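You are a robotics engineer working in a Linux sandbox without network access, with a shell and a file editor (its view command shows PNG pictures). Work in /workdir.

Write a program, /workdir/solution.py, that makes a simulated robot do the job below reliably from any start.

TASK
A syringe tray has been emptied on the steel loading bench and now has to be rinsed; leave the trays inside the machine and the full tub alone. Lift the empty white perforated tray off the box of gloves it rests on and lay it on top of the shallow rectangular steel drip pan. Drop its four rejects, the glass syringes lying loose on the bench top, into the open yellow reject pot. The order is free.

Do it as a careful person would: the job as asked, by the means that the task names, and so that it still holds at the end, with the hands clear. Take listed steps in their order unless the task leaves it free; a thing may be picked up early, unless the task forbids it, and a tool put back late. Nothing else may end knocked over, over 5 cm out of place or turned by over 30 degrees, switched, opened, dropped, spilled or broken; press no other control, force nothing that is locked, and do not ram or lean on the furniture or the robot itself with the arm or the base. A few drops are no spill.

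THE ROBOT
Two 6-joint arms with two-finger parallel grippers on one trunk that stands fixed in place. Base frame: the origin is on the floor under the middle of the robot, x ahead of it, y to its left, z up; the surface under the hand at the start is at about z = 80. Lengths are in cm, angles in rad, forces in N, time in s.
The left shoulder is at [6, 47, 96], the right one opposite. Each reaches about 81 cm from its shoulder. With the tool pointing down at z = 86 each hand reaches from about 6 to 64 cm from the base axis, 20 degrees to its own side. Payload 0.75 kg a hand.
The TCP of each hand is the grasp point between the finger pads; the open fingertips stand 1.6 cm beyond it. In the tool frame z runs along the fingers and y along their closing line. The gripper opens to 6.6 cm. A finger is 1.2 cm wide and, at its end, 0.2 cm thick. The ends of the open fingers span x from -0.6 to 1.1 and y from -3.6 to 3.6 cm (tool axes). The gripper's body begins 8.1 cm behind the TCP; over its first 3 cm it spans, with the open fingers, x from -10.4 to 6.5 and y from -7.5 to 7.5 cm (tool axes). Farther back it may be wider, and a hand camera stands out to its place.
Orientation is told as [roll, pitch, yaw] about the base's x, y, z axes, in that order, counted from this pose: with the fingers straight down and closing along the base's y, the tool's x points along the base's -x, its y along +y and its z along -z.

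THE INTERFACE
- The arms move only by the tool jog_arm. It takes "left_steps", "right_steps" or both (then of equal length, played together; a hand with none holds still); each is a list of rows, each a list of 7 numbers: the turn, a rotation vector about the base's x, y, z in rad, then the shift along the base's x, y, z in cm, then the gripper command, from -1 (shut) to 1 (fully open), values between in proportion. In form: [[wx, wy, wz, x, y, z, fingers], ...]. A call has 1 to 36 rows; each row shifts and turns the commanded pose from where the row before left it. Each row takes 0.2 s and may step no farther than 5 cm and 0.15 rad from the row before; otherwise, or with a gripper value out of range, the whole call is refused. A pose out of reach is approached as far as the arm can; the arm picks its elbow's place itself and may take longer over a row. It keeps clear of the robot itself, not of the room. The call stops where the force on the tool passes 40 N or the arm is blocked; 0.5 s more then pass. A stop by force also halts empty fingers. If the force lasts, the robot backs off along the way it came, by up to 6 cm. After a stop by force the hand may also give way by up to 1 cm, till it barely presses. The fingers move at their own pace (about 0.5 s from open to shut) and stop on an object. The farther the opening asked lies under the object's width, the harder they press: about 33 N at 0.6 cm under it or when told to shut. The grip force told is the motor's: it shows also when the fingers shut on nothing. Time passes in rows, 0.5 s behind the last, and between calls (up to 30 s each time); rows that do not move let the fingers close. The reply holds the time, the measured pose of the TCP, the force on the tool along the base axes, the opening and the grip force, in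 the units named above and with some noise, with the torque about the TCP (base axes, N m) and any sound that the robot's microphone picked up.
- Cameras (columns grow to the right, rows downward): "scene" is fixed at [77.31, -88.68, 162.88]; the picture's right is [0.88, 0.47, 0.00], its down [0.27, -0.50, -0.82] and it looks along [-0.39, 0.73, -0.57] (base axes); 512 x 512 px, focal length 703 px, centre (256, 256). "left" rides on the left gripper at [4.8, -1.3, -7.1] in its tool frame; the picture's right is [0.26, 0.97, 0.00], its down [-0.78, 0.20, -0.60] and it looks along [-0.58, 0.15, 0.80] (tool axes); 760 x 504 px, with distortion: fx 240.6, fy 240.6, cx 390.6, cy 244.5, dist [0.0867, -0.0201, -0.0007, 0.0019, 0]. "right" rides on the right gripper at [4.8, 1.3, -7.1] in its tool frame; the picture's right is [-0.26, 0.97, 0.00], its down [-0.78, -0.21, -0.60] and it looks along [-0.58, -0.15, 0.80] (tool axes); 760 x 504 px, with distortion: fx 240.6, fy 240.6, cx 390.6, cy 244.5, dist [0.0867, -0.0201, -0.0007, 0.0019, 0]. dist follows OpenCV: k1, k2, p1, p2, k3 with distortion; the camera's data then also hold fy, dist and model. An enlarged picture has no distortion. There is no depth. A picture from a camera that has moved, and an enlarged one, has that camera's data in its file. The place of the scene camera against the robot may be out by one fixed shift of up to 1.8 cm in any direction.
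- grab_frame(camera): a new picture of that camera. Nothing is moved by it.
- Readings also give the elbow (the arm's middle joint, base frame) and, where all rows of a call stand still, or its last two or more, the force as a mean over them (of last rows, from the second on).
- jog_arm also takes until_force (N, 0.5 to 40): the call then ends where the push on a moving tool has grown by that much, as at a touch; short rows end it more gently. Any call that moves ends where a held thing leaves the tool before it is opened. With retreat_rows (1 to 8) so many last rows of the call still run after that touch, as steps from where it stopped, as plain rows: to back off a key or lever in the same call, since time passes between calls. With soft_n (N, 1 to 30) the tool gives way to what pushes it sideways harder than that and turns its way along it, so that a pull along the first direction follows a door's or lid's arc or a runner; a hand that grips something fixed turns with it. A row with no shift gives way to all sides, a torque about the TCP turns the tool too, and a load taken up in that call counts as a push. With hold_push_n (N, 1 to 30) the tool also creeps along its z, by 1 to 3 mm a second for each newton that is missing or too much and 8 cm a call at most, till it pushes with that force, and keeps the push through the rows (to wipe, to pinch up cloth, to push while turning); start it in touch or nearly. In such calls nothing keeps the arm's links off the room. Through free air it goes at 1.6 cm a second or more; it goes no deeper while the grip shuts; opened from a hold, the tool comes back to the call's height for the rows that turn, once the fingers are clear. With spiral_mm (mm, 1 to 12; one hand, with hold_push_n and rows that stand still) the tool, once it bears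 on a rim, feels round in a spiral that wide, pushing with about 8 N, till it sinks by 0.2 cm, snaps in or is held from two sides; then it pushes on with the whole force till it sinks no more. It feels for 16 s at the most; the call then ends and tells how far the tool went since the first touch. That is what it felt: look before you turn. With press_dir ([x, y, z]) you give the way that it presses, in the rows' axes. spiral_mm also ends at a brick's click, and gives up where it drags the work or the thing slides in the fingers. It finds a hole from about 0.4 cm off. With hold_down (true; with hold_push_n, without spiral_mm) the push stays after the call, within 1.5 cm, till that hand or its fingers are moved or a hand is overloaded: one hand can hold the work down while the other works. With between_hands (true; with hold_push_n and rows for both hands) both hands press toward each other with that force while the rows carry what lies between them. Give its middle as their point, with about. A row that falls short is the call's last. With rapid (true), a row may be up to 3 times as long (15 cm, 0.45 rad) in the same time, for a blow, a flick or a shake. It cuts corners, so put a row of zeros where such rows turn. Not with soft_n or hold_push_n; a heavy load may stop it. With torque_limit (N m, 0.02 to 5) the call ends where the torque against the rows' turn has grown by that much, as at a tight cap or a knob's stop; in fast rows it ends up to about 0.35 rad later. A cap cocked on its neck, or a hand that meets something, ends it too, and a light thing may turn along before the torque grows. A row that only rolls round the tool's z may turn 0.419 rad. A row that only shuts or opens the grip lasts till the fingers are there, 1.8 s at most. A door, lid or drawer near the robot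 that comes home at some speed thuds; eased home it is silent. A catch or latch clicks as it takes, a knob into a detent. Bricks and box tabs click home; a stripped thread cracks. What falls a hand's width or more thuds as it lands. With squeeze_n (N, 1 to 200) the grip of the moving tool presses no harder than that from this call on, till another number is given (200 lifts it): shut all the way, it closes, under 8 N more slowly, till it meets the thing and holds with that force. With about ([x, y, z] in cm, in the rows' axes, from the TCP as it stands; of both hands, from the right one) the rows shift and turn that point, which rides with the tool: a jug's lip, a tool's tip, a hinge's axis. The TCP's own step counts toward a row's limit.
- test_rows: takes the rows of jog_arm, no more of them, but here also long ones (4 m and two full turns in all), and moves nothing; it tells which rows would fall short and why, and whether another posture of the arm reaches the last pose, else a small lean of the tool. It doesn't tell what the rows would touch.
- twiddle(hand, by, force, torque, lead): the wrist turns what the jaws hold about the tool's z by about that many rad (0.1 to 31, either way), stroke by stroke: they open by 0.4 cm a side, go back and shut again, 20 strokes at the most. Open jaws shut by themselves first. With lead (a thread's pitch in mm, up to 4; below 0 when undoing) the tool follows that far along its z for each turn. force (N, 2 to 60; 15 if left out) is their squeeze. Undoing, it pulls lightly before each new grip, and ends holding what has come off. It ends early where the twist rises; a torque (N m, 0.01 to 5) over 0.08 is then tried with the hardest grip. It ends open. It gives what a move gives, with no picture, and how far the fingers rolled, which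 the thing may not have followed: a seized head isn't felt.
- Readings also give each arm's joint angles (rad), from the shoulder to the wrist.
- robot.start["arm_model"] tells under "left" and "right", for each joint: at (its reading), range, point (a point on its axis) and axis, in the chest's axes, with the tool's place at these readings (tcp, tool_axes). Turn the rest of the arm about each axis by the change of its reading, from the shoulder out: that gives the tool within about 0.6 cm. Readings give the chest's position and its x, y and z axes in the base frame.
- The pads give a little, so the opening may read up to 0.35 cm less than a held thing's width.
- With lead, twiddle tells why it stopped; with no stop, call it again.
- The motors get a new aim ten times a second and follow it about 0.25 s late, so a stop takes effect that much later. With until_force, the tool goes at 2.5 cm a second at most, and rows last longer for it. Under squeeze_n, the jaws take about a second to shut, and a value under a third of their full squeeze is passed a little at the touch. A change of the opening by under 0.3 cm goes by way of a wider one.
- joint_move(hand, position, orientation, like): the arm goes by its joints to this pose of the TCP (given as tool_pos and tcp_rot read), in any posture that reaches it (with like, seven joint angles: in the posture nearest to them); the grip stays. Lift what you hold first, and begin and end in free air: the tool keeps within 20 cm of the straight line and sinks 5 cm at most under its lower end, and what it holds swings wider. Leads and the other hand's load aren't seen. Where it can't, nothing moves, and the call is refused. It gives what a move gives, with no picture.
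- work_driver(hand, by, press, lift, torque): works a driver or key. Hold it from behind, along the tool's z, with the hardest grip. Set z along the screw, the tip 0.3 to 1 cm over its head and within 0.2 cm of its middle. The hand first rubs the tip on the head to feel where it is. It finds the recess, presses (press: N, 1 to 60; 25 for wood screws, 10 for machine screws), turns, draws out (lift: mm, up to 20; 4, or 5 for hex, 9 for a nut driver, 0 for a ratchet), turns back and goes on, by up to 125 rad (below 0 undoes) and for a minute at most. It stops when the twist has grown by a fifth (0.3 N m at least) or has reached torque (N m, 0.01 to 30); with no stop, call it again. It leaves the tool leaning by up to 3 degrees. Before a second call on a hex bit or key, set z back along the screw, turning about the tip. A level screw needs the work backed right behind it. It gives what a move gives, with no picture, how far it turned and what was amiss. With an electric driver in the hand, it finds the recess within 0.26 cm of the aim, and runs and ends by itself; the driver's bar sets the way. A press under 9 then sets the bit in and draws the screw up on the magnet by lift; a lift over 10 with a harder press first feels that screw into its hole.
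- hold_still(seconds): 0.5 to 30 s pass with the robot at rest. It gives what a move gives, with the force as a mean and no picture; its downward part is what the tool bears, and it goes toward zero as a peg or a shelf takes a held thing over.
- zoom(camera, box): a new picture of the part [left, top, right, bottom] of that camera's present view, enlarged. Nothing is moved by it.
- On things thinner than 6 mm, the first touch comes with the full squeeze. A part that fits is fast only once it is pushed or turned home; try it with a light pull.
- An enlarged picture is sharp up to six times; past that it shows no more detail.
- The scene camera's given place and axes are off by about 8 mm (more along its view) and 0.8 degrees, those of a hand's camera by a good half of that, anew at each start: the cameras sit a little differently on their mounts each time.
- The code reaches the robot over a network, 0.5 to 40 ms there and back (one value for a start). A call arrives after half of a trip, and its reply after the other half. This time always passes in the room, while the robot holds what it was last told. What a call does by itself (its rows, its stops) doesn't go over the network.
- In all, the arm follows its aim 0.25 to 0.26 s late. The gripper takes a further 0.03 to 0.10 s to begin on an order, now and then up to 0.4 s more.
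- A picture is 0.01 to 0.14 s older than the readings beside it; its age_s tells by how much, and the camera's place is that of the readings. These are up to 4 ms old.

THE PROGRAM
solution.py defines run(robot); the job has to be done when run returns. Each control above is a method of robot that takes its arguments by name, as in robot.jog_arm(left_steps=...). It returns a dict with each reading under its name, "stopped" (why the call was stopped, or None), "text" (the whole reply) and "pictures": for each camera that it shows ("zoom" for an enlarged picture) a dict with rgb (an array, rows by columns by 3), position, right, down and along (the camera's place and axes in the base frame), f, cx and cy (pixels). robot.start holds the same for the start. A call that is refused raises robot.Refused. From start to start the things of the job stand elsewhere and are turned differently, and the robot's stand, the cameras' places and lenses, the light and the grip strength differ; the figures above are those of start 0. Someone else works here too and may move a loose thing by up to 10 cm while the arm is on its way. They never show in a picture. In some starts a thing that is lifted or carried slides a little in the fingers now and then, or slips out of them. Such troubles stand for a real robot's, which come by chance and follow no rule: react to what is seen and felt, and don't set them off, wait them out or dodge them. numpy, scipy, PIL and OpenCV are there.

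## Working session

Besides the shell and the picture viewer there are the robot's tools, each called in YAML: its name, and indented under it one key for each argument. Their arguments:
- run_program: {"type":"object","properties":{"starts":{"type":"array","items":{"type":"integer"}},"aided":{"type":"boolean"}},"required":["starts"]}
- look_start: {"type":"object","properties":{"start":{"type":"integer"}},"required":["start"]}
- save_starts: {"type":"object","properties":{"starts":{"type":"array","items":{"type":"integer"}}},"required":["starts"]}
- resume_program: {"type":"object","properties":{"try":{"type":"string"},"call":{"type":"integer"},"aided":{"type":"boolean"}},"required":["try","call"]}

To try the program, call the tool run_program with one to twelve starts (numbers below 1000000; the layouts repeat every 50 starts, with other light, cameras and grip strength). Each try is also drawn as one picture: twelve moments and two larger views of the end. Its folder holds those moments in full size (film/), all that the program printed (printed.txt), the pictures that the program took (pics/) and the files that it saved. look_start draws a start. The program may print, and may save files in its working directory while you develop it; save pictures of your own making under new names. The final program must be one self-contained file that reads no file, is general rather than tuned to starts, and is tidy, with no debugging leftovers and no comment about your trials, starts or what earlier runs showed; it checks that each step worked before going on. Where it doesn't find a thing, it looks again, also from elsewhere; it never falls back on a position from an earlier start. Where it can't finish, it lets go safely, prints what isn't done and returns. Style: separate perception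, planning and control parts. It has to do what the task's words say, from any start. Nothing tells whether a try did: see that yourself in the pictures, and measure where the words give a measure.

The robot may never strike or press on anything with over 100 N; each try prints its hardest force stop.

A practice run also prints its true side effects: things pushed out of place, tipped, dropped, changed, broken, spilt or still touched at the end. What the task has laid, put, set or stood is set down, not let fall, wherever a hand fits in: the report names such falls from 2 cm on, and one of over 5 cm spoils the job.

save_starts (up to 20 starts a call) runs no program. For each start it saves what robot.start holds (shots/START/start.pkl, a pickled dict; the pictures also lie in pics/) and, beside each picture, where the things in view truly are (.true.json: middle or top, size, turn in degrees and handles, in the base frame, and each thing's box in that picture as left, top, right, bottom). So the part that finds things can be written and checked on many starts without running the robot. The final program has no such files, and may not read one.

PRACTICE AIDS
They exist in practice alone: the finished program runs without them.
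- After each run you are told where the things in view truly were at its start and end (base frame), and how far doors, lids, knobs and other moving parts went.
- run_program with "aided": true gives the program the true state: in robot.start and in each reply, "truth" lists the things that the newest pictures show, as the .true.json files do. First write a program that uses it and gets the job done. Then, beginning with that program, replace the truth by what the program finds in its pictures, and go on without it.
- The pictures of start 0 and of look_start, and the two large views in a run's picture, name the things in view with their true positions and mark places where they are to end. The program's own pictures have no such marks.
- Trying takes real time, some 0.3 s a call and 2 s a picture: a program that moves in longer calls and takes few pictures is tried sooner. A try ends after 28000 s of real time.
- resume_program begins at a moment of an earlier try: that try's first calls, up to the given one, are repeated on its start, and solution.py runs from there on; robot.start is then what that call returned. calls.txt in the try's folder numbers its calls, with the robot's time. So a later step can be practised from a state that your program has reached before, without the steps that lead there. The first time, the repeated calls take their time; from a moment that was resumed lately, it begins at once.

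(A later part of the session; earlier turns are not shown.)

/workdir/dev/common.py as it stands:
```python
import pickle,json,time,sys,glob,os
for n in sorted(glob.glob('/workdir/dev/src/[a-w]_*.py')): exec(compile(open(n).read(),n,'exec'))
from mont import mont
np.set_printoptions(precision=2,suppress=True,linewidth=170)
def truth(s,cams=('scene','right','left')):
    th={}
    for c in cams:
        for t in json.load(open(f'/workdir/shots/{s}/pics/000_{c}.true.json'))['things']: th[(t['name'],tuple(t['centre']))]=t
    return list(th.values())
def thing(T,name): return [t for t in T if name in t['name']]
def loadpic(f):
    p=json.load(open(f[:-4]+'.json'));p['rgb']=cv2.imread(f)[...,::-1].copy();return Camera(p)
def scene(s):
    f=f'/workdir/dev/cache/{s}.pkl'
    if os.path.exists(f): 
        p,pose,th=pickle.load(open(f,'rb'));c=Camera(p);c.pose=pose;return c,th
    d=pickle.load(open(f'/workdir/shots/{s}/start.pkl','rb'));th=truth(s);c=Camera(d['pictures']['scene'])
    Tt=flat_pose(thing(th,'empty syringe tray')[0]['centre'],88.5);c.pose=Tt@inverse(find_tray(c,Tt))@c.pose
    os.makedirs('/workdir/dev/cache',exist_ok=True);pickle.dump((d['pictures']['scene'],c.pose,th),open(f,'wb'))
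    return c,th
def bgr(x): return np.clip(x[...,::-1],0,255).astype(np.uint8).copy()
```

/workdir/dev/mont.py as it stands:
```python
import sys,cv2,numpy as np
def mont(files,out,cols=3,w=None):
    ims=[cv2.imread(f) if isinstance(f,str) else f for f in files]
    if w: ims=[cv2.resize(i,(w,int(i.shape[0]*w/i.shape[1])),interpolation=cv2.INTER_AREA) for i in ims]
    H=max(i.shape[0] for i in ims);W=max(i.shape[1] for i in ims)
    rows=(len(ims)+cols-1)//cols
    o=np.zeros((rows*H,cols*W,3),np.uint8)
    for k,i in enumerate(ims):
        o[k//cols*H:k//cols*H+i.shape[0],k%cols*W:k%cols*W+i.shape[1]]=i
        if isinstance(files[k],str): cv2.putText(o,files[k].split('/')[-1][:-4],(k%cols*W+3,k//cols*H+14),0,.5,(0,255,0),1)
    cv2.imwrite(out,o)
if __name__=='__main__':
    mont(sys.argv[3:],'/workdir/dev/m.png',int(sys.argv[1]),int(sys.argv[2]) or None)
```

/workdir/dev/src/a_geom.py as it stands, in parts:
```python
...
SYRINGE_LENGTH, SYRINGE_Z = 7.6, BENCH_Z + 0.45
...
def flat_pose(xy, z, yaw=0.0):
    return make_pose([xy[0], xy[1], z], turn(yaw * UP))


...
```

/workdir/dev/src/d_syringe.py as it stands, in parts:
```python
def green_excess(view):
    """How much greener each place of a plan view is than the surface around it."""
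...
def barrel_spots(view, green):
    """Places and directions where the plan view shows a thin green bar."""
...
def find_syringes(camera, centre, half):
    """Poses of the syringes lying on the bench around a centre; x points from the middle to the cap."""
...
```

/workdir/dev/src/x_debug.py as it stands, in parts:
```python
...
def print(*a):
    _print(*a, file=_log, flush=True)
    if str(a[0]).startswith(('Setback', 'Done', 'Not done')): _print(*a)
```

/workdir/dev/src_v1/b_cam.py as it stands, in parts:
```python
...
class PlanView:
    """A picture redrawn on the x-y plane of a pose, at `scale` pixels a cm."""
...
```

View /workdir/dev/m.png

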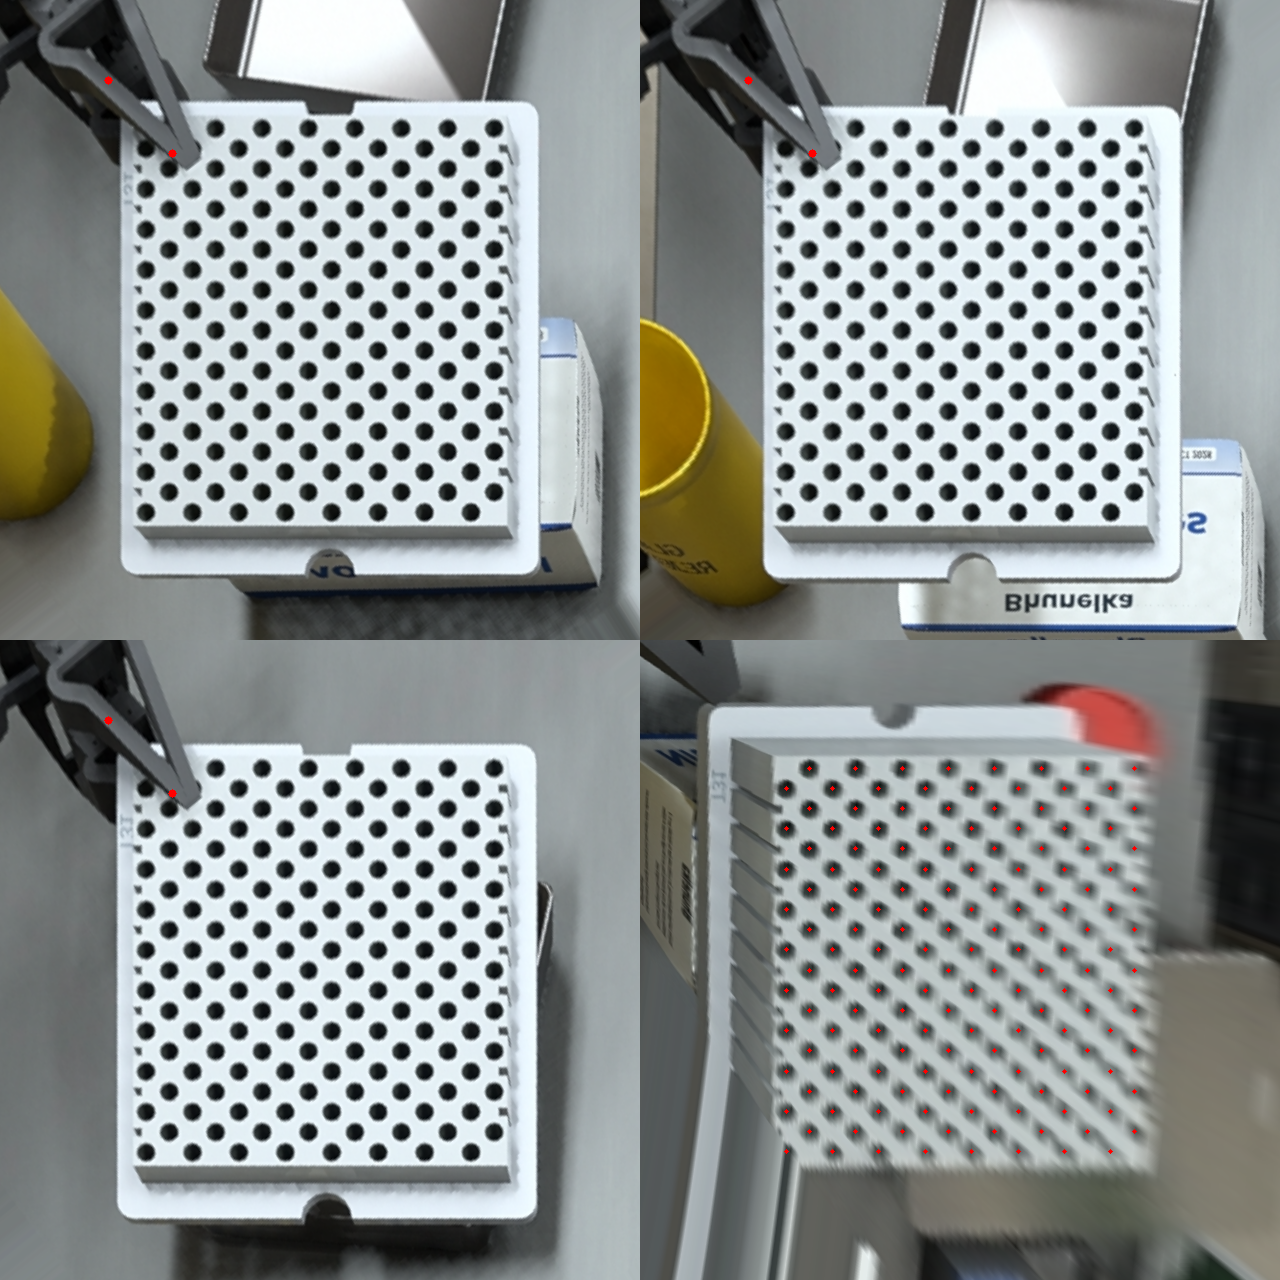

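```bash
cd /workdir/runs/; grep -n -B12 -A6 "syringe is not" 016_start21/log.txt | cut -c1-200 | head -90
```

```text
108-   r t=145.3 n=22  p=[ 26.16  -9.83 104.77] w=6.62 gf=0.0 F=[-1.  2. -6.] q=[1.05 0.27 1.26 0.04 1.68 1.05] 
109-      pot (array([28.52, 10.7 , 91.7 ]), array([0., 0., 0.]))
110-      pot in survey (array([30.99,  8.38, 90.5 ]), array([0., 0., 0.]))
111-      syr [23.54 -2.72] 178 0.036 0.38
112-      syr [32.37 11.08] 180 0.033 0.37
113-      syr [33.83 10.98] 189 0.033 0.4
114-      syr [29.27 11.98] 156 0.029 1.18
115-      syr [27.6  13.13] 149 0.024 2.85
116-   take right [23.54 -2.72] [ 0. 15. -8.  0.] 3.2 None
117-   r t=158.0 n=36  p=[25.63 -6.51 92.32] w=5.54 gf=0.0 F=[1. 2. 6.] q=[ 1.18  0.31  1.63 -0.16  1.1  -1.11] 
118-   r t=160.7 n=11  p=[24.26 -6.19 88.81] w=5.54 gf=0.0 F=[0. 2. 6.] q=[ 1.24  0.32  1.75 -0.26  0.93 -1.69] 
119-      pot (array([28.47, 10.67, 91.7 ]), array([0., 0., 0.]))
120:Setback: the syringe is not where it was seen
121-   r t=163.0 n=6  p=[24.24 -5.86 96.3 ] w=5.54 gf=0.0 F=[ 4. 14. -2.] q=[ 1.24  0.15  1.76 -0.26  0.92 -1.69] 
122-   r t=170.9 n=36  p=[ 26.08  -8.92 103.08] w=6.57 gf=0.0 F=[-10. -16.  -8.] q=[ 1.1   0.25  1.34 -0.03  1.56  0.47] 
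123-   r t=173.6 n=11  p=[ 26.09 -10.03 105.22] w=6.57 gf=0.0 F=[-11. -15.  -9.] q=[1.04 0.28 1.23 0.06 1.73 1.05] 
124-      pot (array([28.52, 10.7 , 91.7 ]), array([0., 0., 0.]))
125-      pot in survey (array([30.99,  8.32, 90.51]), array([0., 0., 0.]))
126-      syr [23.49 -2.73] 177 0.035 0.38
127-      syr [31.83 10.97] 177 0.033 0.36
128-   take right [23.49 -2.73] [ 0. 15. -8.  0.] 3.2 None
129-   r t=186.6 n=36  p=[25.8  -6.21 90.9 ] w=5.56 gf=0.1 F=[2. 2. 6.] q=[ 1.2   0.34  1.65 -0.2   1.06 -1.07] 
130-   r t=189.3 n=11  p=[24.51 -5.82 87.39] w=5.56 gf=0.1 F=[2. 2. 5.] q=[ 1.24  0.35  1.77 -0.29  0.86 -1.65] 
131-      pot (array([28.48, 10.65, 91.7 ]), array([0., 0., 0.]))
132:Setback: the syringe is not where it was seen
133-   r t=191.6 n=7  p=[24.56 -5.15 96.34] w=5.56 gf=0.0 F=[ 2.  1. -9.] q=[ 1.25  0.14  1.78 -0.29  0.86 -1.65] 
134-   r t=199.4 n=36  p=[ 26.01  -8.9  103.71] w=6.57 gf=0.1 F=[ -9. -15.  -7.] q=[ 1.1   0.25  1.31 -0.04  1.59  0.52] 
135-   r t=201.9 n=10  p=[ 25.89  -9.86 105.57] w=6.57 gf=0.1 F=[-10. -16.  -9.] q=[1.05 0.29 1.2  0.06 1.76 1.06] 
136-      pot (array([28.51, 10.68, 91.7 ]), array([0., 0., 0.]))
137-      pot in survey (array([31.01,  8.27, 90.56]), array([0., 0., 0.]))
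138-      syr [23.5  -2.69] 178 0.039 0.38
139-      syr [32.53 10.75] 182 0.025 0.35
140-   take right [23.5  -2.69] [ 0. 15. -8.  0.] 3.2 None
141-   r t=215.1 n=36  p=[25.83 -6.24 91.23] w=5.55 gf=0.2 F=[0. 2. 6.] q=[ 1.19  0.33  1.64 -0.2   1.07 -1.08] 
142-   r t=217.8 n=11  p=[24.52 -6.03 87.59] w=5.55 gf=0.0 F=[2. 2. 6.] q=[ 1.24  0.34  1.78 -0.28  0.86 -1.67] 
143-      pot (array([28.46, 10.68, 91.7 ]), array([0., 0., 0.]))
144:Setback: the syringe is not where it was seen
145-   r t=220.0 n=7  p=[24.61 -5.24 96.85] w=5.55 gf=0.2 F=[ 5. 15.  0.] q=[ 1.24  0.13  1.78 -0.28  0.85 -1.67] 
146-   r t=227.9 n=36  p=[ 26.08  -8.85 103.31] w=6.54 gf=0.0 F=[ -9. -15.  -8.] q=[ 1.1   0.24  1.34 -0.03  1.55  0.47] 
147-   r t=230.6 n=11  p=[ 25.91  -9.88 105.42] w=6.54 gf=0.0 F=[ -7. -11.  -6.] q=[1.05 0.28 1.22 0.07 1.73 1.06] 
148-      pot (array([28.52, 10.68, 91.7 ]), array([0., 0., 0.]))
149-      pot in survey (array([31.01,  8.32, 90.48]), array([0., 0., 0.]))
150-      syr [23.52 -2.74] 177 0.036 0.38
```

```bash
cd /workdir/runs/; grep -n -B10 -A4 "syringe is not" 016_start18/log.txt | cut -c1-200 | head -60; grep -n -B12 -A12 -m1 "pot is not" 016_start18/log.txt | cut -c1-200; grep -n -B6 -A6 "held up" 016_start16/log.txt | cut -c1-330
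```

```text
101-      pot (array([27.38,  8.66, 91.7 ]), array([0., 0., 0.]))
102-      pot in survey (array([25.82,  9.33, 92.02]), array([0., 0., 0.]))
103-      syr [27.22 -4.14] 182 0.043 0.45
104-   take right [27.22 -4.14] [180.   0. -16.   0.] 3.2 None
105-   r t=145.8 n=16  p=[26.27 -5.3  87.89] w=5.58 gf=0.1 F=[1. 3. 7.] q=[1.05 0.34 1.76 0.21 0.81 0.9 ] 
106-      pot (array([27.4 ,  8.69, 91.7 ]), array([0., 0., 0.]))
107-      syr [26.81 -3.96] 182 0.037 0.52
108-   r t=148.2 n=5  p=[25.73 -4.24 83.06] w=3.21 gf=0.0 F=[-2. -6.  5.] q=[1.08 0.45 1.77 0.22 0.7  0.89] 
109-   r t=149.1 n=2  p=[25.72 -4.19 83.1 ] w=3.21 gf=0.2 F=[ -7. -12.   0.] q=[1.08 0.45 1.76 0.22 0.7  0.89] 
110-   r t=150.0 n=2  p=[25.89 -3.88 83.38] w=3.21 gf=0.1 F=[ -7. -12.  -1.] q=[1.08 0.45 1.75 0.22 0.7  0.89] 
111:Setback: the syringe is not where it was seen
112-   r t=152.8 n=9  p=[26.84 -2.32 97.27] w=3.21 gf=0.0 F=[-1.  1. -7.] q=[1.08 0.17 1.75 0.22 0.7  0.87] 
113-   r t=157.0 n=17  p=[ 26.05 -10.   105.94] w=6.59 gf=0.1 F=[ -8. -15.  -9.] q=[1.04 0.21 1.29 0.08 1.64 1.03] 
114-      pot (array([27.39,  8.66, 91.7 ]), array([0., 0., 0.]))
115-      pot in survey (array([25.8 ,  9.17, 92.07]), array([0., 0., 0.]))
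116-      syr [27.31 -4.04] 182 0.044 0.45
117-   take right [27.31 -4.04] [180.   0. -16.   0.] 3.2 None
118-   r t=165.7 n=16  p=[26.5  -5.48 87.71] w=5.63 gf=0.0 F=[2. 2. 6.] q=[1.05 0.34 1.77 0.2  0.8  0.89] 
119-      pot (array([27.39,  8.69, 91.7 ]), array([0., 0., 0.]))
120-      syr [26.77 -3.84] 183 0.033 0.51
121-   r t=167.8 n=5  p=[25.6  -4.46 82.9 ] w=3.26 gf=0.0 F=[ -6. -12.   3.] q=[1.07 0.45 1.77 0.23 0.71 0.87] 
122-   r t=168.8 n=2  p=[25.83 -4.01 83.25] w=3.26 gf=0.0 F=[ -4. -10.   2.] q=[1.08 0.45 1.76 0.22 0.71 0.87] 
123:Setback: the syringe is not where it was seen
124-   r t=171.5 n=9  p=[26.68 -2.12 97.25] w=3.26 gf=0.1 F=[ -1.   0. -10.] q=[1.08 0.18 1.74 0.22 0.71 0.88] 
125-   r t=175.5 n=17  p=[ 25.87  -9.97 105.74] w=6.6 gf=0.1 F=[ -9. -13.  -9.] q=[1.04 0.21 1.31 0.08 1.63 1.04] 
126-      pot (array([27.38,  8.66, 91.7 ]), array([0., 0., 0.]))
127-      pot in survey (array([25.8 ,  9.2 , 92.03]), array([0., 0., 0.]))
137-   r t=189.9 n=4  p=[29.15 -3.19 82.67] w=3.2 gf=0.1 F=[-10. -15.   1.] q=[1.01 0.54 1.63 0.28 0.78 0.63] 
138-   r t=190.8 n=2  p=[29.36 -3.18 82.34] w=3.2 gf=0.0 F=[-10. -15.   1.] q=[1.   0.55 1.62 0.28 0.78 0.62] 
139-   r t=193.1 n=9 {'hold_push_n': 3} p=[29.36 -3.16 81.92] w=3.23 gf=0.8 F=[ -7. -12.   8.] q=[1.   0.56 1.62 0.28 0.78 0.63] 
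140-   r t=195.6 n=4 {'hold_push_n': 3} p=[29.46 -2.89 81.66] w=1.61 gf=1.5 F=[ -7. -13.  11.] q=[1.   0.57 1.61 0.28 0.77 0.62] 
141-   r t=197.5 n=6 {'squeeze_n': 15} p=[29.43 -2.8  81.6 ] w=1.23 gf=13.2 F=[ -7. -11.   7.] q=[1.   0.57 1.61 0.29 0.77 0.62] 
142-   r t=199.2 n=6  p=[29.65 -4.33 85.37] w=1.23 gf=13.1 F=[ 9. 14. -7.] q=[0.98 0.48 1.61 0.26 0.88 0.64] 
143-   drop (np.float64(0.15), (np.float64(1.2041646950320266), np.float64(0.7330382858376184), np.float64(0.5)))
144-   r t=201.7 n=7  p=[30.4  -3.27 96.67] w=1.08 gf=15.9 F=[  1.  -1. -10.] q=[0.98 0.26 1.6  0.26 0.89 0.64] 
145-   r t=206.2 n=20  p=[ 25.82   4.18 102.14] w=1.08 gf=15.2 F=[ 7. 18.  1.] q=[ 1.18  0.19  1.68  0.12  0.45 -0.13] 
146-      pot in hand None
147-      pot (array([27.34,  8.6 , 91.7 ]), array([0., 0., 0.]))
148-      pot (array([27.32,  8.6 , 91.7 ]), array([0., 0., 0.]))
149:Setback: the pot is not where it was seen
150-   drop (np.float64(0.15), (np.float64(1.2046375458042353), np.float64(0.7330382858376184), np.float64(0.5)))
151-   r t=208.4 n=4  p=[ 25.63   4.02 101.84] w=1.08 gf=15.3 F=[ 8. 17.  2.] q=[ 1.2   0.18  1.7   0.    0.43 -0.01] 
152-      pot in hand None
153-      pot (array([27.34,  8.61, 91.7 ]), array([0., 0., 0.]))
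154-      pot (array([27.33,  8.61, 91.7 ]), array([0., 0., 0.]))
155-Setback: the pot is not where it was seen
156-   drop (np.float64(0.15), (np.float64(1.2044938496555067), np.float64(0.7330382858376184), np.float64(0.5)))
157-   r t=210.1 n=2  p=[ 25.59   4.   101.64] w=1.08 gf=14.6 F=[ 7. 19.  2.] q=[ 1.2   0.18  1.71  0.01  0.41 -0.01] 
158-      pot in hand None
159-      pot (array([27.35,  8.61, 91.7 ]), array([0., 0., 0.]))
160-      pot (array([27.34,  8.61, 91.7 ]), array([0., 0., 0.]))
161-Setback: the pot is not where it was seen
18-   r t=24.6 n=2  p=[ 26.38 -18.14  83.57] w=3.2 gf=0.1 F=[ 0. -3.  4.] q=[0.95 0.24 2.06 0.   0.83 0.91] 
19-      syr [ 25.57 -17.86] 182 0.044 0.61
20-      syr [ 25.48 -12.95] 183 0.028 0.68
21-   r t=26.3 n=2  p=[ 26.1  -17.85  82.33] w=3.2 gf=0.0 F=[-1. -3.  5.] q=[0.97 0.28 2.06 0.   0.81 0.92] 
22-   r t=28.6 n=9 {'hold_push_n': 3} p=[ 26.21 -17.68  81.5 ] w=3.22 gf=0.9 F=[ 1. -2. 13.] q=[0.97 0.3  2.06 0.   0.78 0.92] 
23-   r t=29.4 n=4 {'hold_push_n': 3} p=[ 26.21 -17.89  81.5 ] w=2.24 gf=0.2 F=[2. 2. 3.] q=[ 0.96  0.3   2.07 -0.    0.78  0.93] ['stops so far: 1, the hardest at 40 N', 'stopped in row 1 (right hand): the force on the tool passed its limit at 40 N (the readings are from after the stop); the commanded pose is now the measured o
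24:Setback: the right arm was held up: stopped in row 1 (right hand): the force on the tool passed its limit at 40 N (the readings are from after the stop); the commanded pose is now the measured one
25-   r t=32.4 n=12  p=[ 27.73 -15.37  97.1 ] w=1.53 gf=0.0 F=[ 2.  5. -7.] q=[ 0.97 -0.12  2.07  0.    0.78  0.92] ['stops so far: 1, the hardest at 40 N']
26-   r t=36.1 n=16  p=[ 26.31 -10.15 104.96] w=6.58 gf=0.0 F=[ -9. -16.  -9.] q=[1.04 0.23 1.31 0.06 1.62 1.04] ['stops so far: 1, the hardest at 40 N']
27-      pot (array([26.33, 16.47, 91.7 ]), array([0., 0., 0.]))
28-      pot in survey (array([28.76, 17.34, 90.77]), array([0., 0., 0.]))
29-      syr [23.98 -4.15] 182 0.049 0.43
30-      syr [ 24.15 -14.1 ] 180 0.048 0.46
```

```bash
cd /workdir/runs/; sed -n 150,185p 016_start21/log.txt | cut -c1-200; ls 016_start21/pics/*.png | awk -F/ '{print $3}' | tr '\n' ' '; echo; sed -n 127,137p 016_start18/log.txt | cut -c1-200;  ls 016_start18/pics/*.png | awk -F/ '{print $3}' | tr '\n' ' '
```

```text
      syr [23.52 -2.74] 177 0.036 0.38
      syr [31.89 10.82] 177 0.031 0.35
      syr [28.9  11.83] 154 0.027 1.24
   r t=236.0 n=12  p=[ 26.27 -25.57 103.64] w=6.54 gf=0.0 F=[10. 11.  6.] q=[ 0.77 -0.15  1.82  0.07  1.56  0.77] 
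      pot (array([28.49, 10.71, 91.7 ]), array([0., 0., 0.]))
      pot in survey None
      syr [26.38 -5.69] 179 0.027 0.28
   take right [26.38 -5.69] [180.   0.   0.   0.] 3.2 None
   r t=242.2 n=12  p=[26.61 -6.68 87.93] w=5.54 gf=0.0 F=[ -6. -14.   2.] q=[ 1.1   0.43  1.58 -0.01  1.12  1.12] 
      pot (array([28.5 , 10.63, 91.7 ]), array([0., 0., 0.]))
      syr [25.86 -4.22] 178 0.037 0.47
   r t=244.3 n=5  p=[26.32 -4.29 83.49] w=3.15 gf=0.2 F=[ -6. -15.   3.] q=[ 1.13  0.57  1.51 -0.01  1.06  1.17] 
      syr [25.83 -4.  ] 177 0.049 0.48
   r t=245.7 n=2  p=[26.32 -3.92 82.44] w=3.15 gf=0.0 F=[ -7. -13.   3.] q=[1.13 0.59 1.5  0.   1.04 1.18] 
   r t=248.0 n=9 {'hold_push_n': 3} p=[26.46 -3.67 81.42] w=3.23 gf=2.2 F=[-4. -7. 10.] q=[1.13 0.62 1.5  0.   1.02 1.19] 
   r t=250.3 n=4 {'hold_push_n': 3} p=[26.56 -3.68 81.39] w=1.62 gf=1.2 F=[-3. -7.  9.] q=[1.13 0.62 1.5  0.   1.01 1.19] 
   r t=252.8 n=6 {'squeeze_n': 15} p=[26.7  -3.64 81.37] w=0.68 gf=22.2 F=[ 1. -2. 10.] q=[1.13 0.62 1.5  0.   1.01 1.19] 
   r t=254.4 n=5  p=[26.32 -4.21 85.05] w=0.68 gf=21.9 F=[ 0.  1. -9.] q=[1.13 0.56 1.46 0.   1.15 1.19] 
   drop (np.float64(0.15), (np.float64(1.1996010102983763), np.float64(0.7330382858376184), np.float64(0.5)))
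   r t=256.8 n=8  p=[27.02 -2.44 98.58] w=0.68 gf=21.8 F=[ 1.  3. -7.] q=[1.13 0.31 1.43 0.   1.16 1.19] 
   r t=261.6 n=21  p=[ 26.96   6.11 101.57] w=0.68 gf=22.1 F=[ 8. 17.  2.] q=[ 1.17  0.27  1.57  0.14  0.5  -0.14] 
      pot in hand (array([30.25,  9.72, 90.7 ]), array([0., 0., 0.]))
      pot (array([28.55, 10.73, 91.7 ]), array([0., 0., 0.]))
   r t=263.5 n=6  p=[29.42  8.59 98.23] w=0.68 gf=22.1 F=[ -7. -15.  -0.] q=[ 1.16  0.39  1.53  0.11  0.36 -0.14] 
   r t=264.6 n=3  p=[30.23  9.43 96.91] w=0.68 gf=22.4 F=[ -9. -17.  -1.] q=[ 1.15  0.45  1.47  0.09  0.38 -0.12] 
      pot in hand (array([28.52, 10.88, 91.86]), array([0., 0., 0.]))
      pot (array([28.61, 10.89, 91.7 ]), array([0., 0., 0.]))
   r t=266.2 n=4  p=[30.57  9.68 92.91] w=0.68 gf=22.2 F=[2. 3. 6.] q=[ 1.15  0.51  1.51  0.1   0.27 -0.12] 
   r t=267.1 n=2  p=[30.19  9.74 92.55] w=0.68 gf=21.7 F=[2. 1. 5.] q=[ 1.16  0.52  1.52  0.1   0.27 -0.12] 
   r t=269.5 n=4  p=[30.21  9.67 92.48] w=2.18 gf=0.1 F=[-2. -2.  1.] q=[ 1.16  0.52  1.52  0.09  0.28 -0.12] 
   r t=271.2 n=6  p=[28.37  5.81 98.74] w=2.18 gf=0.0 F=[ 7. 17. -3.] q=[ 1.16  0.31  1.61  0.11  0.41 -0.13] 
   r t=277.0 n=26  p=[ 42.58 -58.5  107.42] w=2.18 gf=0.1 F=[14. -2.  2.] q=[-0.3  -0.4   2.15  0.    0.54 -0.01] 
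      tray (array([50.99, 23.37, 88.54]), array([ 0.1,  0. , -0.2]))
      pan (array([58.52,  4.26, 82.8 ]), array([ 0. ,  0. , 11.4]))
      pot (array([28.51, 10.76, 91.7 ]), array([0., 0., 0.]))
      pinch right 0.0 0.2 True
000_left.png 000_right.png 000_scene.png 001_scene.png 002_zoom.png 003_scene.png 004_scene.png 008_right.png 009_scene.png 012_scene.png 013_right.png 016_right.png 020_right.png 025_right.png 029_right.png 030_scene.png 032_right.png 033_scene.png 036_zoom.png 042_right.png 043_scene.png 046_scene.png 047_right.png 052_right.png 057_right.png 062_right.png 066_right.png 067_scene.png 069_right.png 070_scene.png 073_zoom.png 078_right.png 079_scene.png 082_scene.png 083_right.png 086_right.png 091_right.png 096_right.png 100_right.png 101_scene.png 103_right.png 104_scene.png 107_zoom.png 112_right.png 113_scene.png 117_scene.png 118_right.png 123_right.png 124_scene.png 128_scene.png 129_right.png 134_right.png 135_scene.png 139_scene.png 140_right.png 145_right.png 146_scene.png 148_right.png 149_scene.png 151_scene.png 152_right.png 154_right.png 157_right.png 161_right.png 165_right.png 166_scene.png 169_right.png 170_scene.png 173_zoom.png 177_scene.png 178_zoom.png 179_scene.png 180_scene.png 183_zoom.png 184_scene.png 185_left.png 190_left.png 193_zoom.png 195_zoom.png 198_zoom.png 201_zoom.png 202_scene.png 203_right.png 208_right.png 214_zoom.png 216_zoom.png 217_scene.png 218_right.png 219_right.png 220_scene.png 222_zoom.png 224_zoom.png 226_zoom.png 230_zoom.png 232_zoom.png 233_right.png 235_zoom.png 239_scene.png 240_zoom.png 
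      pot in survey (array([25.8 ,  9.2 , 92.03]), array([0., 0., 0.]))
      syr [27.29 -4.05] 182 0.044 0.45
   take right [27.29 -4.05] [180.   0. -16.   0.] 3.2 None
   r t=184.0 n=15  p=[26.66 -5.43 87.88] w=5.62 gf=0.1 F=[2. 3. 6.] q=[1.04 0.34 1.76 0.2  0.81 0.89] 
      pot (array([27.39,  8.69, 91.7 ]), array([0., 0., 0.]))
      syr [26.78 -3.84] 183 0.033 0.54
   r t=186.2 n=5  p=[25.69 -4.34 83.06] w=3.2 gf=0.1 F=[-3. -8.  4.] q=[1.08 0.45 1.76 0.23 0.71 0.86] 
   r t=187.1 n=2  p=[25.76 -4.25 83.13] w=3.2 gf=0.1 F=[ -5. -12.   0.] q=[1.08 0.45 1.76 0.22 0.71 0.87] 
   r t=188.1 n=2  p=[25.85 -3.97 83.32] w=3.2 gf=0.0 F=[ -5. -10.  -0.] q=[1.08 0.45 1.75 0.22 0.71 0.87] 
      syr [30.2  -3.55] 11 0.032 0.37
   r t=189.9 n=4  p=[29.15 -3.19 82.67] w=3.2 gf=0.1 F=[-10. -15.   1.] q=[1.01 0.54 1.63 0.28 0.78 0.63] 
000_left.png 000_right.png 000_scene.png 001_scene.png 002_zoom.png 003_scene.png 004_scene.png 008_right.png 009_scene.png 012_scene.png 013_right.png 018_right.png 023_right.png 028_right.png 032_right.png 033_scene.png 035_right.png 036_scene.png 039_zoom.png 045_right.png 046_scene.png 049_scene.png 050_right.png 052_right.png 056_right.png 061_right.png 065_right.png 066_scene.png 068_right.png 069_scene.png 072_zoom.png 078_right.png 079_scene.png 082_scene.png 083_right.png 085_right.png 089_right.png 094_right.png 098_right.png 099_scene.png 102_right.png 103_scene.png 106_zoom.png 111_right.png 112_scene.png 115_scene.png 116_right.png 120_right.png 124_right.png 125_scene.png 128_scene.png 129_right.png 132_right.png 136_right.png 137_scene.png 139_scene.png 140_right.png 144_right.png 148_right.png 153_right.png 157_right.png 158_scene.png 159_scene.png 161_right.png 162_scene.png 163_scene.png 165_right.png 166_scene.png 167_scene.png 169_right.png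 170_scene.png 171_scene.png 173_right.png 174_scene.png 175_scene.png 177_right.png 178_scene.png 179_scene.png 181_right.png 182_scene.png 183_scene.png 185_right.png 186_scene.png 187_scene.png 189_right.png 190_scene.png 191_scene.png 193_right.png 194_scene.png 195_scene.png 197_right.png 198_scene.png 199_scene.png 208_scene.png 209_zoom.png 210_scene.png 211_scene.png 214_zoom.png 215_scene.png 216_left.png 220_left.png 223_zoom.png 225_zoom.png 228_zoom.png 231_zoom.png 232_scene.png 233_right.png 237_right.png 243_zoom.png 245_zoom.png 246_scene.png 247_right.png 248_right.png 249_zoom.png 251_zoom.png 252_scene.png 253_right.png 254_right.png 255_scene.png 257_zoom.png 259_zoom.png 261_zoom.png 265_zoom.png 267_zoom.png 268_right.png 271_zoom.png 274_scene.png 275_zoom.png 
```

```bash
cd /workdir/runs/; python3 ../dev/mont.py 3 640 016_start21/pics/{112_right,118_right,152_right}.png 016_start18/pics/{116_right,120_right,144_right,148_right,153_right,157_right}.png
```

```text
(no output)
```

View /workdir/dev/m.png

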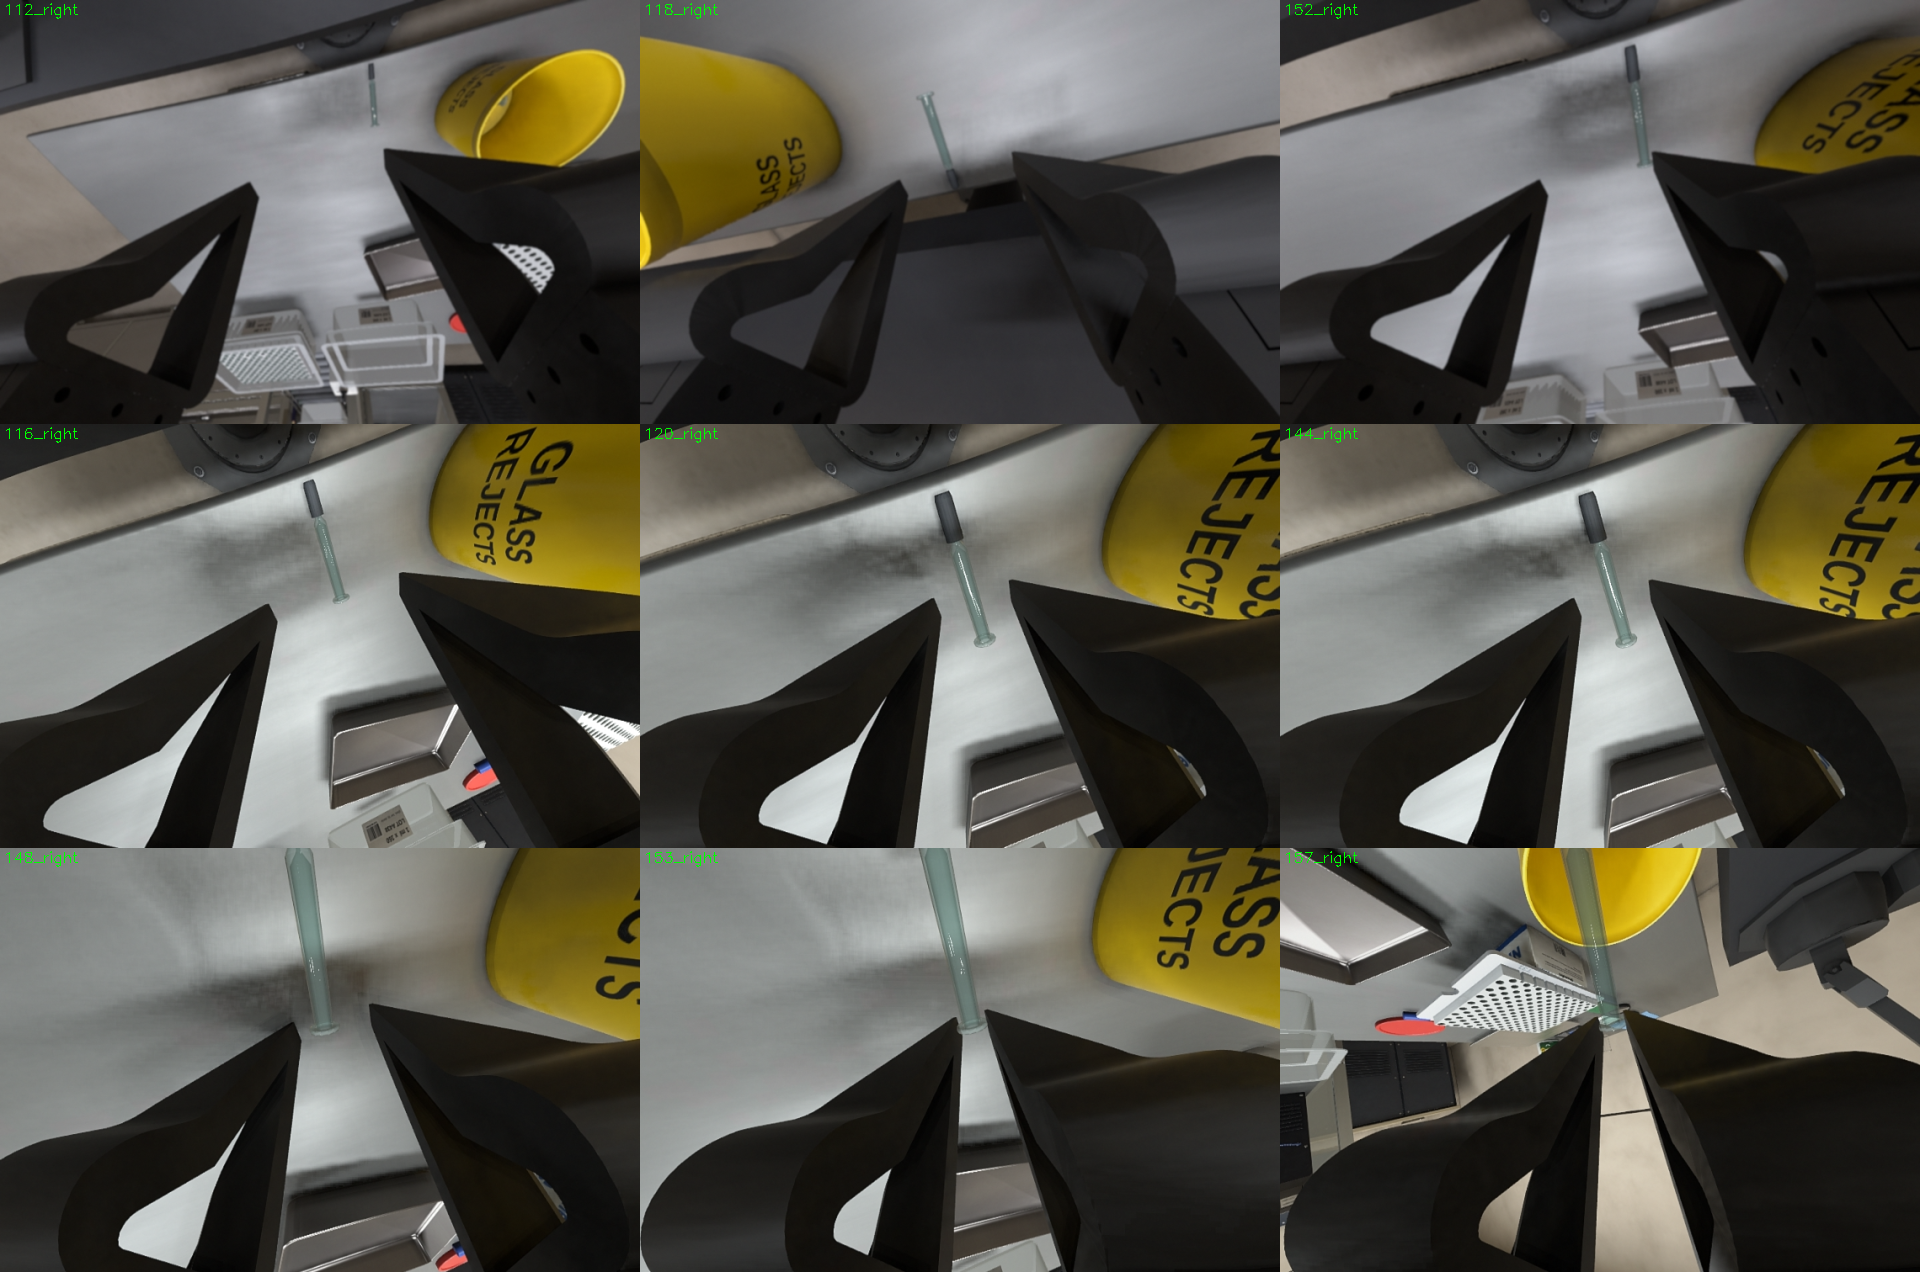

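```bash
cd /workdir/dev; cat > t13.py <<'E'
from common import *
ims=[]
for f,ce in (('016_start21/pics/118_right',(25,-4)),('016_start18/pics/120_right',(26.8,-4)),('016_start18/pics/144_right',(26.8,-4)),('016_start18/pics/116_right',(26.8,-4))):
    c=loadpic('/workdir/runs/'+f+'.png');print(f)
    view=PlanView(c,flat_pose(ce,SYRINGE_Z),8,8);g=green_excess(view)
    print(np.array(barrel_spots(view,g)))
    find_syringes(c,np.array(ce),8)
    ims+=[cv2.resize(bgr(view.rgb),None,fx=3,fy=3),cv2.resize(cv2.cvtColor(np.clip((g+.03)*1500,0,255).astype(np.uint8),8),None,fx=3,fy=3)]
mont(ims,'m.png',4)
E
python3 t13.py
```

```text
016_start21/pics/118_right
[[1.92 0.89 0.  ]]
016_start18/pics/120_right
[[1.37 1.05 0.  ]]
016_start18/pics/144_right
[[1.33 1.06 0.  ]]
016_start18/pics/116_right
[[-0.49  0.84  0.13]
 [ 0.98  0.91  0.  ]]
      syr [25.27 -3.21] 182 0.037 0.52
```

View /workdir/dev/m.png

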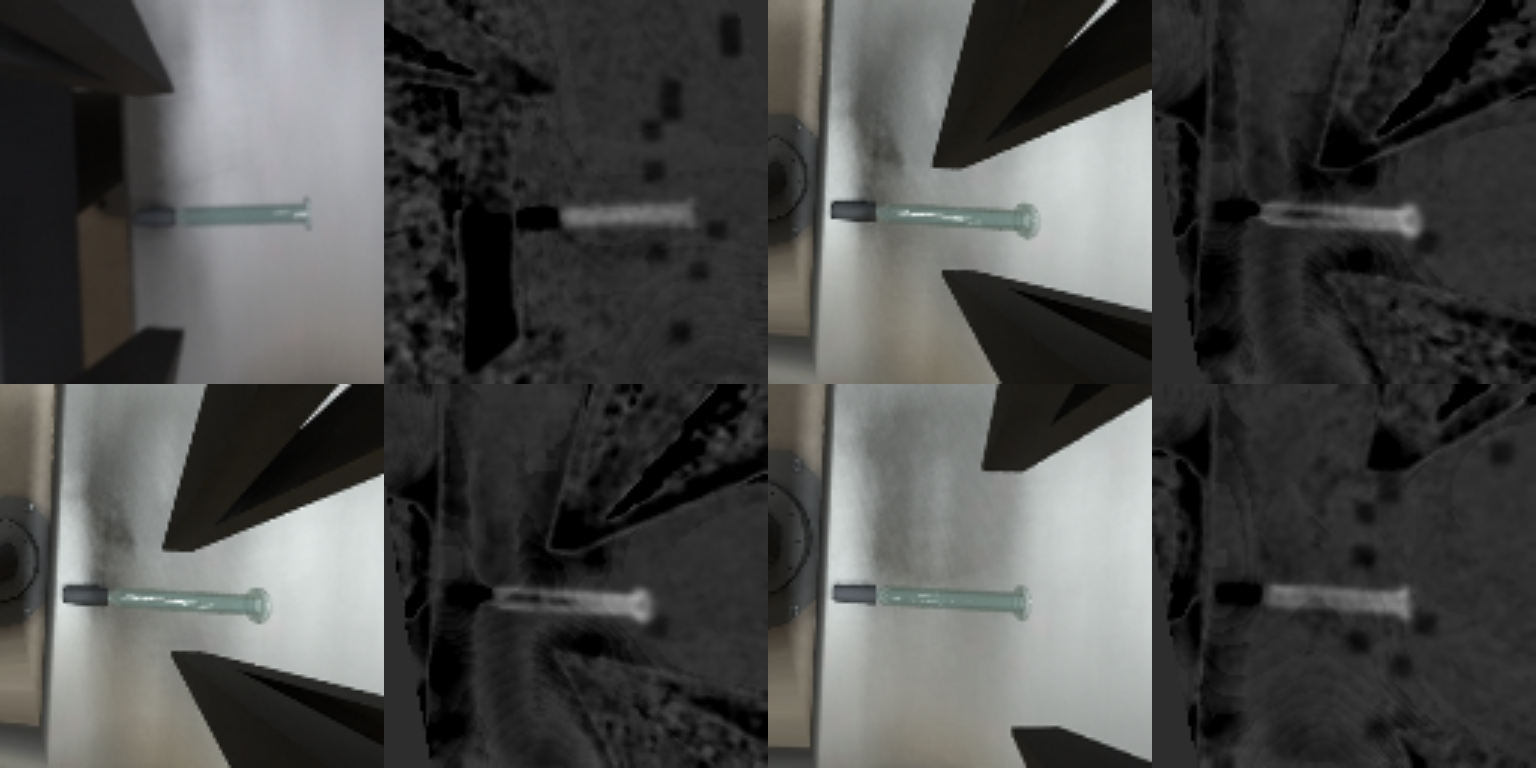

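```bash
cd /workdir/runs/016_start16; sed -n 8,24p log.txt | cut -c1-600; ls pics/*.png | head -16 | tr '\n' ' '; python3 ../../dev/mont.py 3 640 $(ls pics/0[12]*_right.png | head -6)
```

```text
      syr [ 26.56 -13.19] 180 0.052 0.46
      syr [ 26.65 -18.21] 180 0.049 0.46
      syr [26.3  -3.26] 182 0.05 0.44
      syr [26.41 -8.17] 181 0.047 0.44
   take right [ 26.65 -18.21] [180.   0.   0.   0.] 3.2 None
   r t=21.6 n=13  p=[ 26.87 -18.44  88.17] w=5.6 gf=0.0 F=[ 8. 13. -2.] q=[0.93 0.15 2.01 0.02 0.98 0.93] 
      pot (array([26.34, 16.48, 91.7 ]), array([0., 0., 0.]))
      syr [ 25.65 -13.08] 183 0.047 0.49
      syr [ 25.87 -18.01] 182 0.039 0.57
   r t=23.7 n=5  p=[ 26.8  -18.13  84.56] w=3.2 gf=0.1 F=[1. 1. 6.] q=[ 0.95  0.21  2.06 -0.01  0.83  0.92] 
   r t=24.6 n=2  p=[ 26.38 -18.14  83.57] w=3.2 gf=0.1 F=[ 0. -3.  4.] q=[0.95 0.24 2.06 0.   0.83 0.91] 
      syr [ 25.57 -17.86] 182 0.044 0.61
      syr [ 25.48 -12.95] 183 0.028 0.68
   r t=26.3 n=2  p=[ 26.1  -17.85  82.33] w=3.2 gf=0.0 F=[-1. -3.  5.] q=[0.97 0.28 2.06 0.   0.81 0.92] 
   r t=28.6 n=9 {'hold_push_n': 3} p=[ 26.21 -17.68  81.5 ] w=3.22 gf=0.9 F=[ 1. -2. 13.] q=[0.97 0.3  2.06 0.   0.78 0.92] 
   r t=29.4 n=4 {'hold_push_n': 3} p=[ 26.21 -17.89  81.5 ] w=2.24 gf=0.2 F=[2. 2. 3.] q=[ 0.96  0.3   2.07 -0.    0.78  0.93] ['stops so far: 1, the hardest at 40 N', 'stopped in row 1 (right hand): the force on the tool passed its limit at 40 N (the readings are from after the stop); the commanded pose is now the measured one']
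Setback: the right arm was held up: stopped in row 1 (right hand): the force on the tool passed its limit at 40 N (the readings are from after the stop); the commanded pose is now the measured one
pics/000_left.png pics/000_right.png pics/000_scene.png pics/001_scene.png pics/002_zoom.png pics/003_scene.png pics/004_scene.png pics/008_right.png pics/009_scene.png pics/012_scene.png pics/013_right.png pics/016_right.png pics/020_right.png pics/025_right.png pics/026_scene.png pics/029_scene.png 
```

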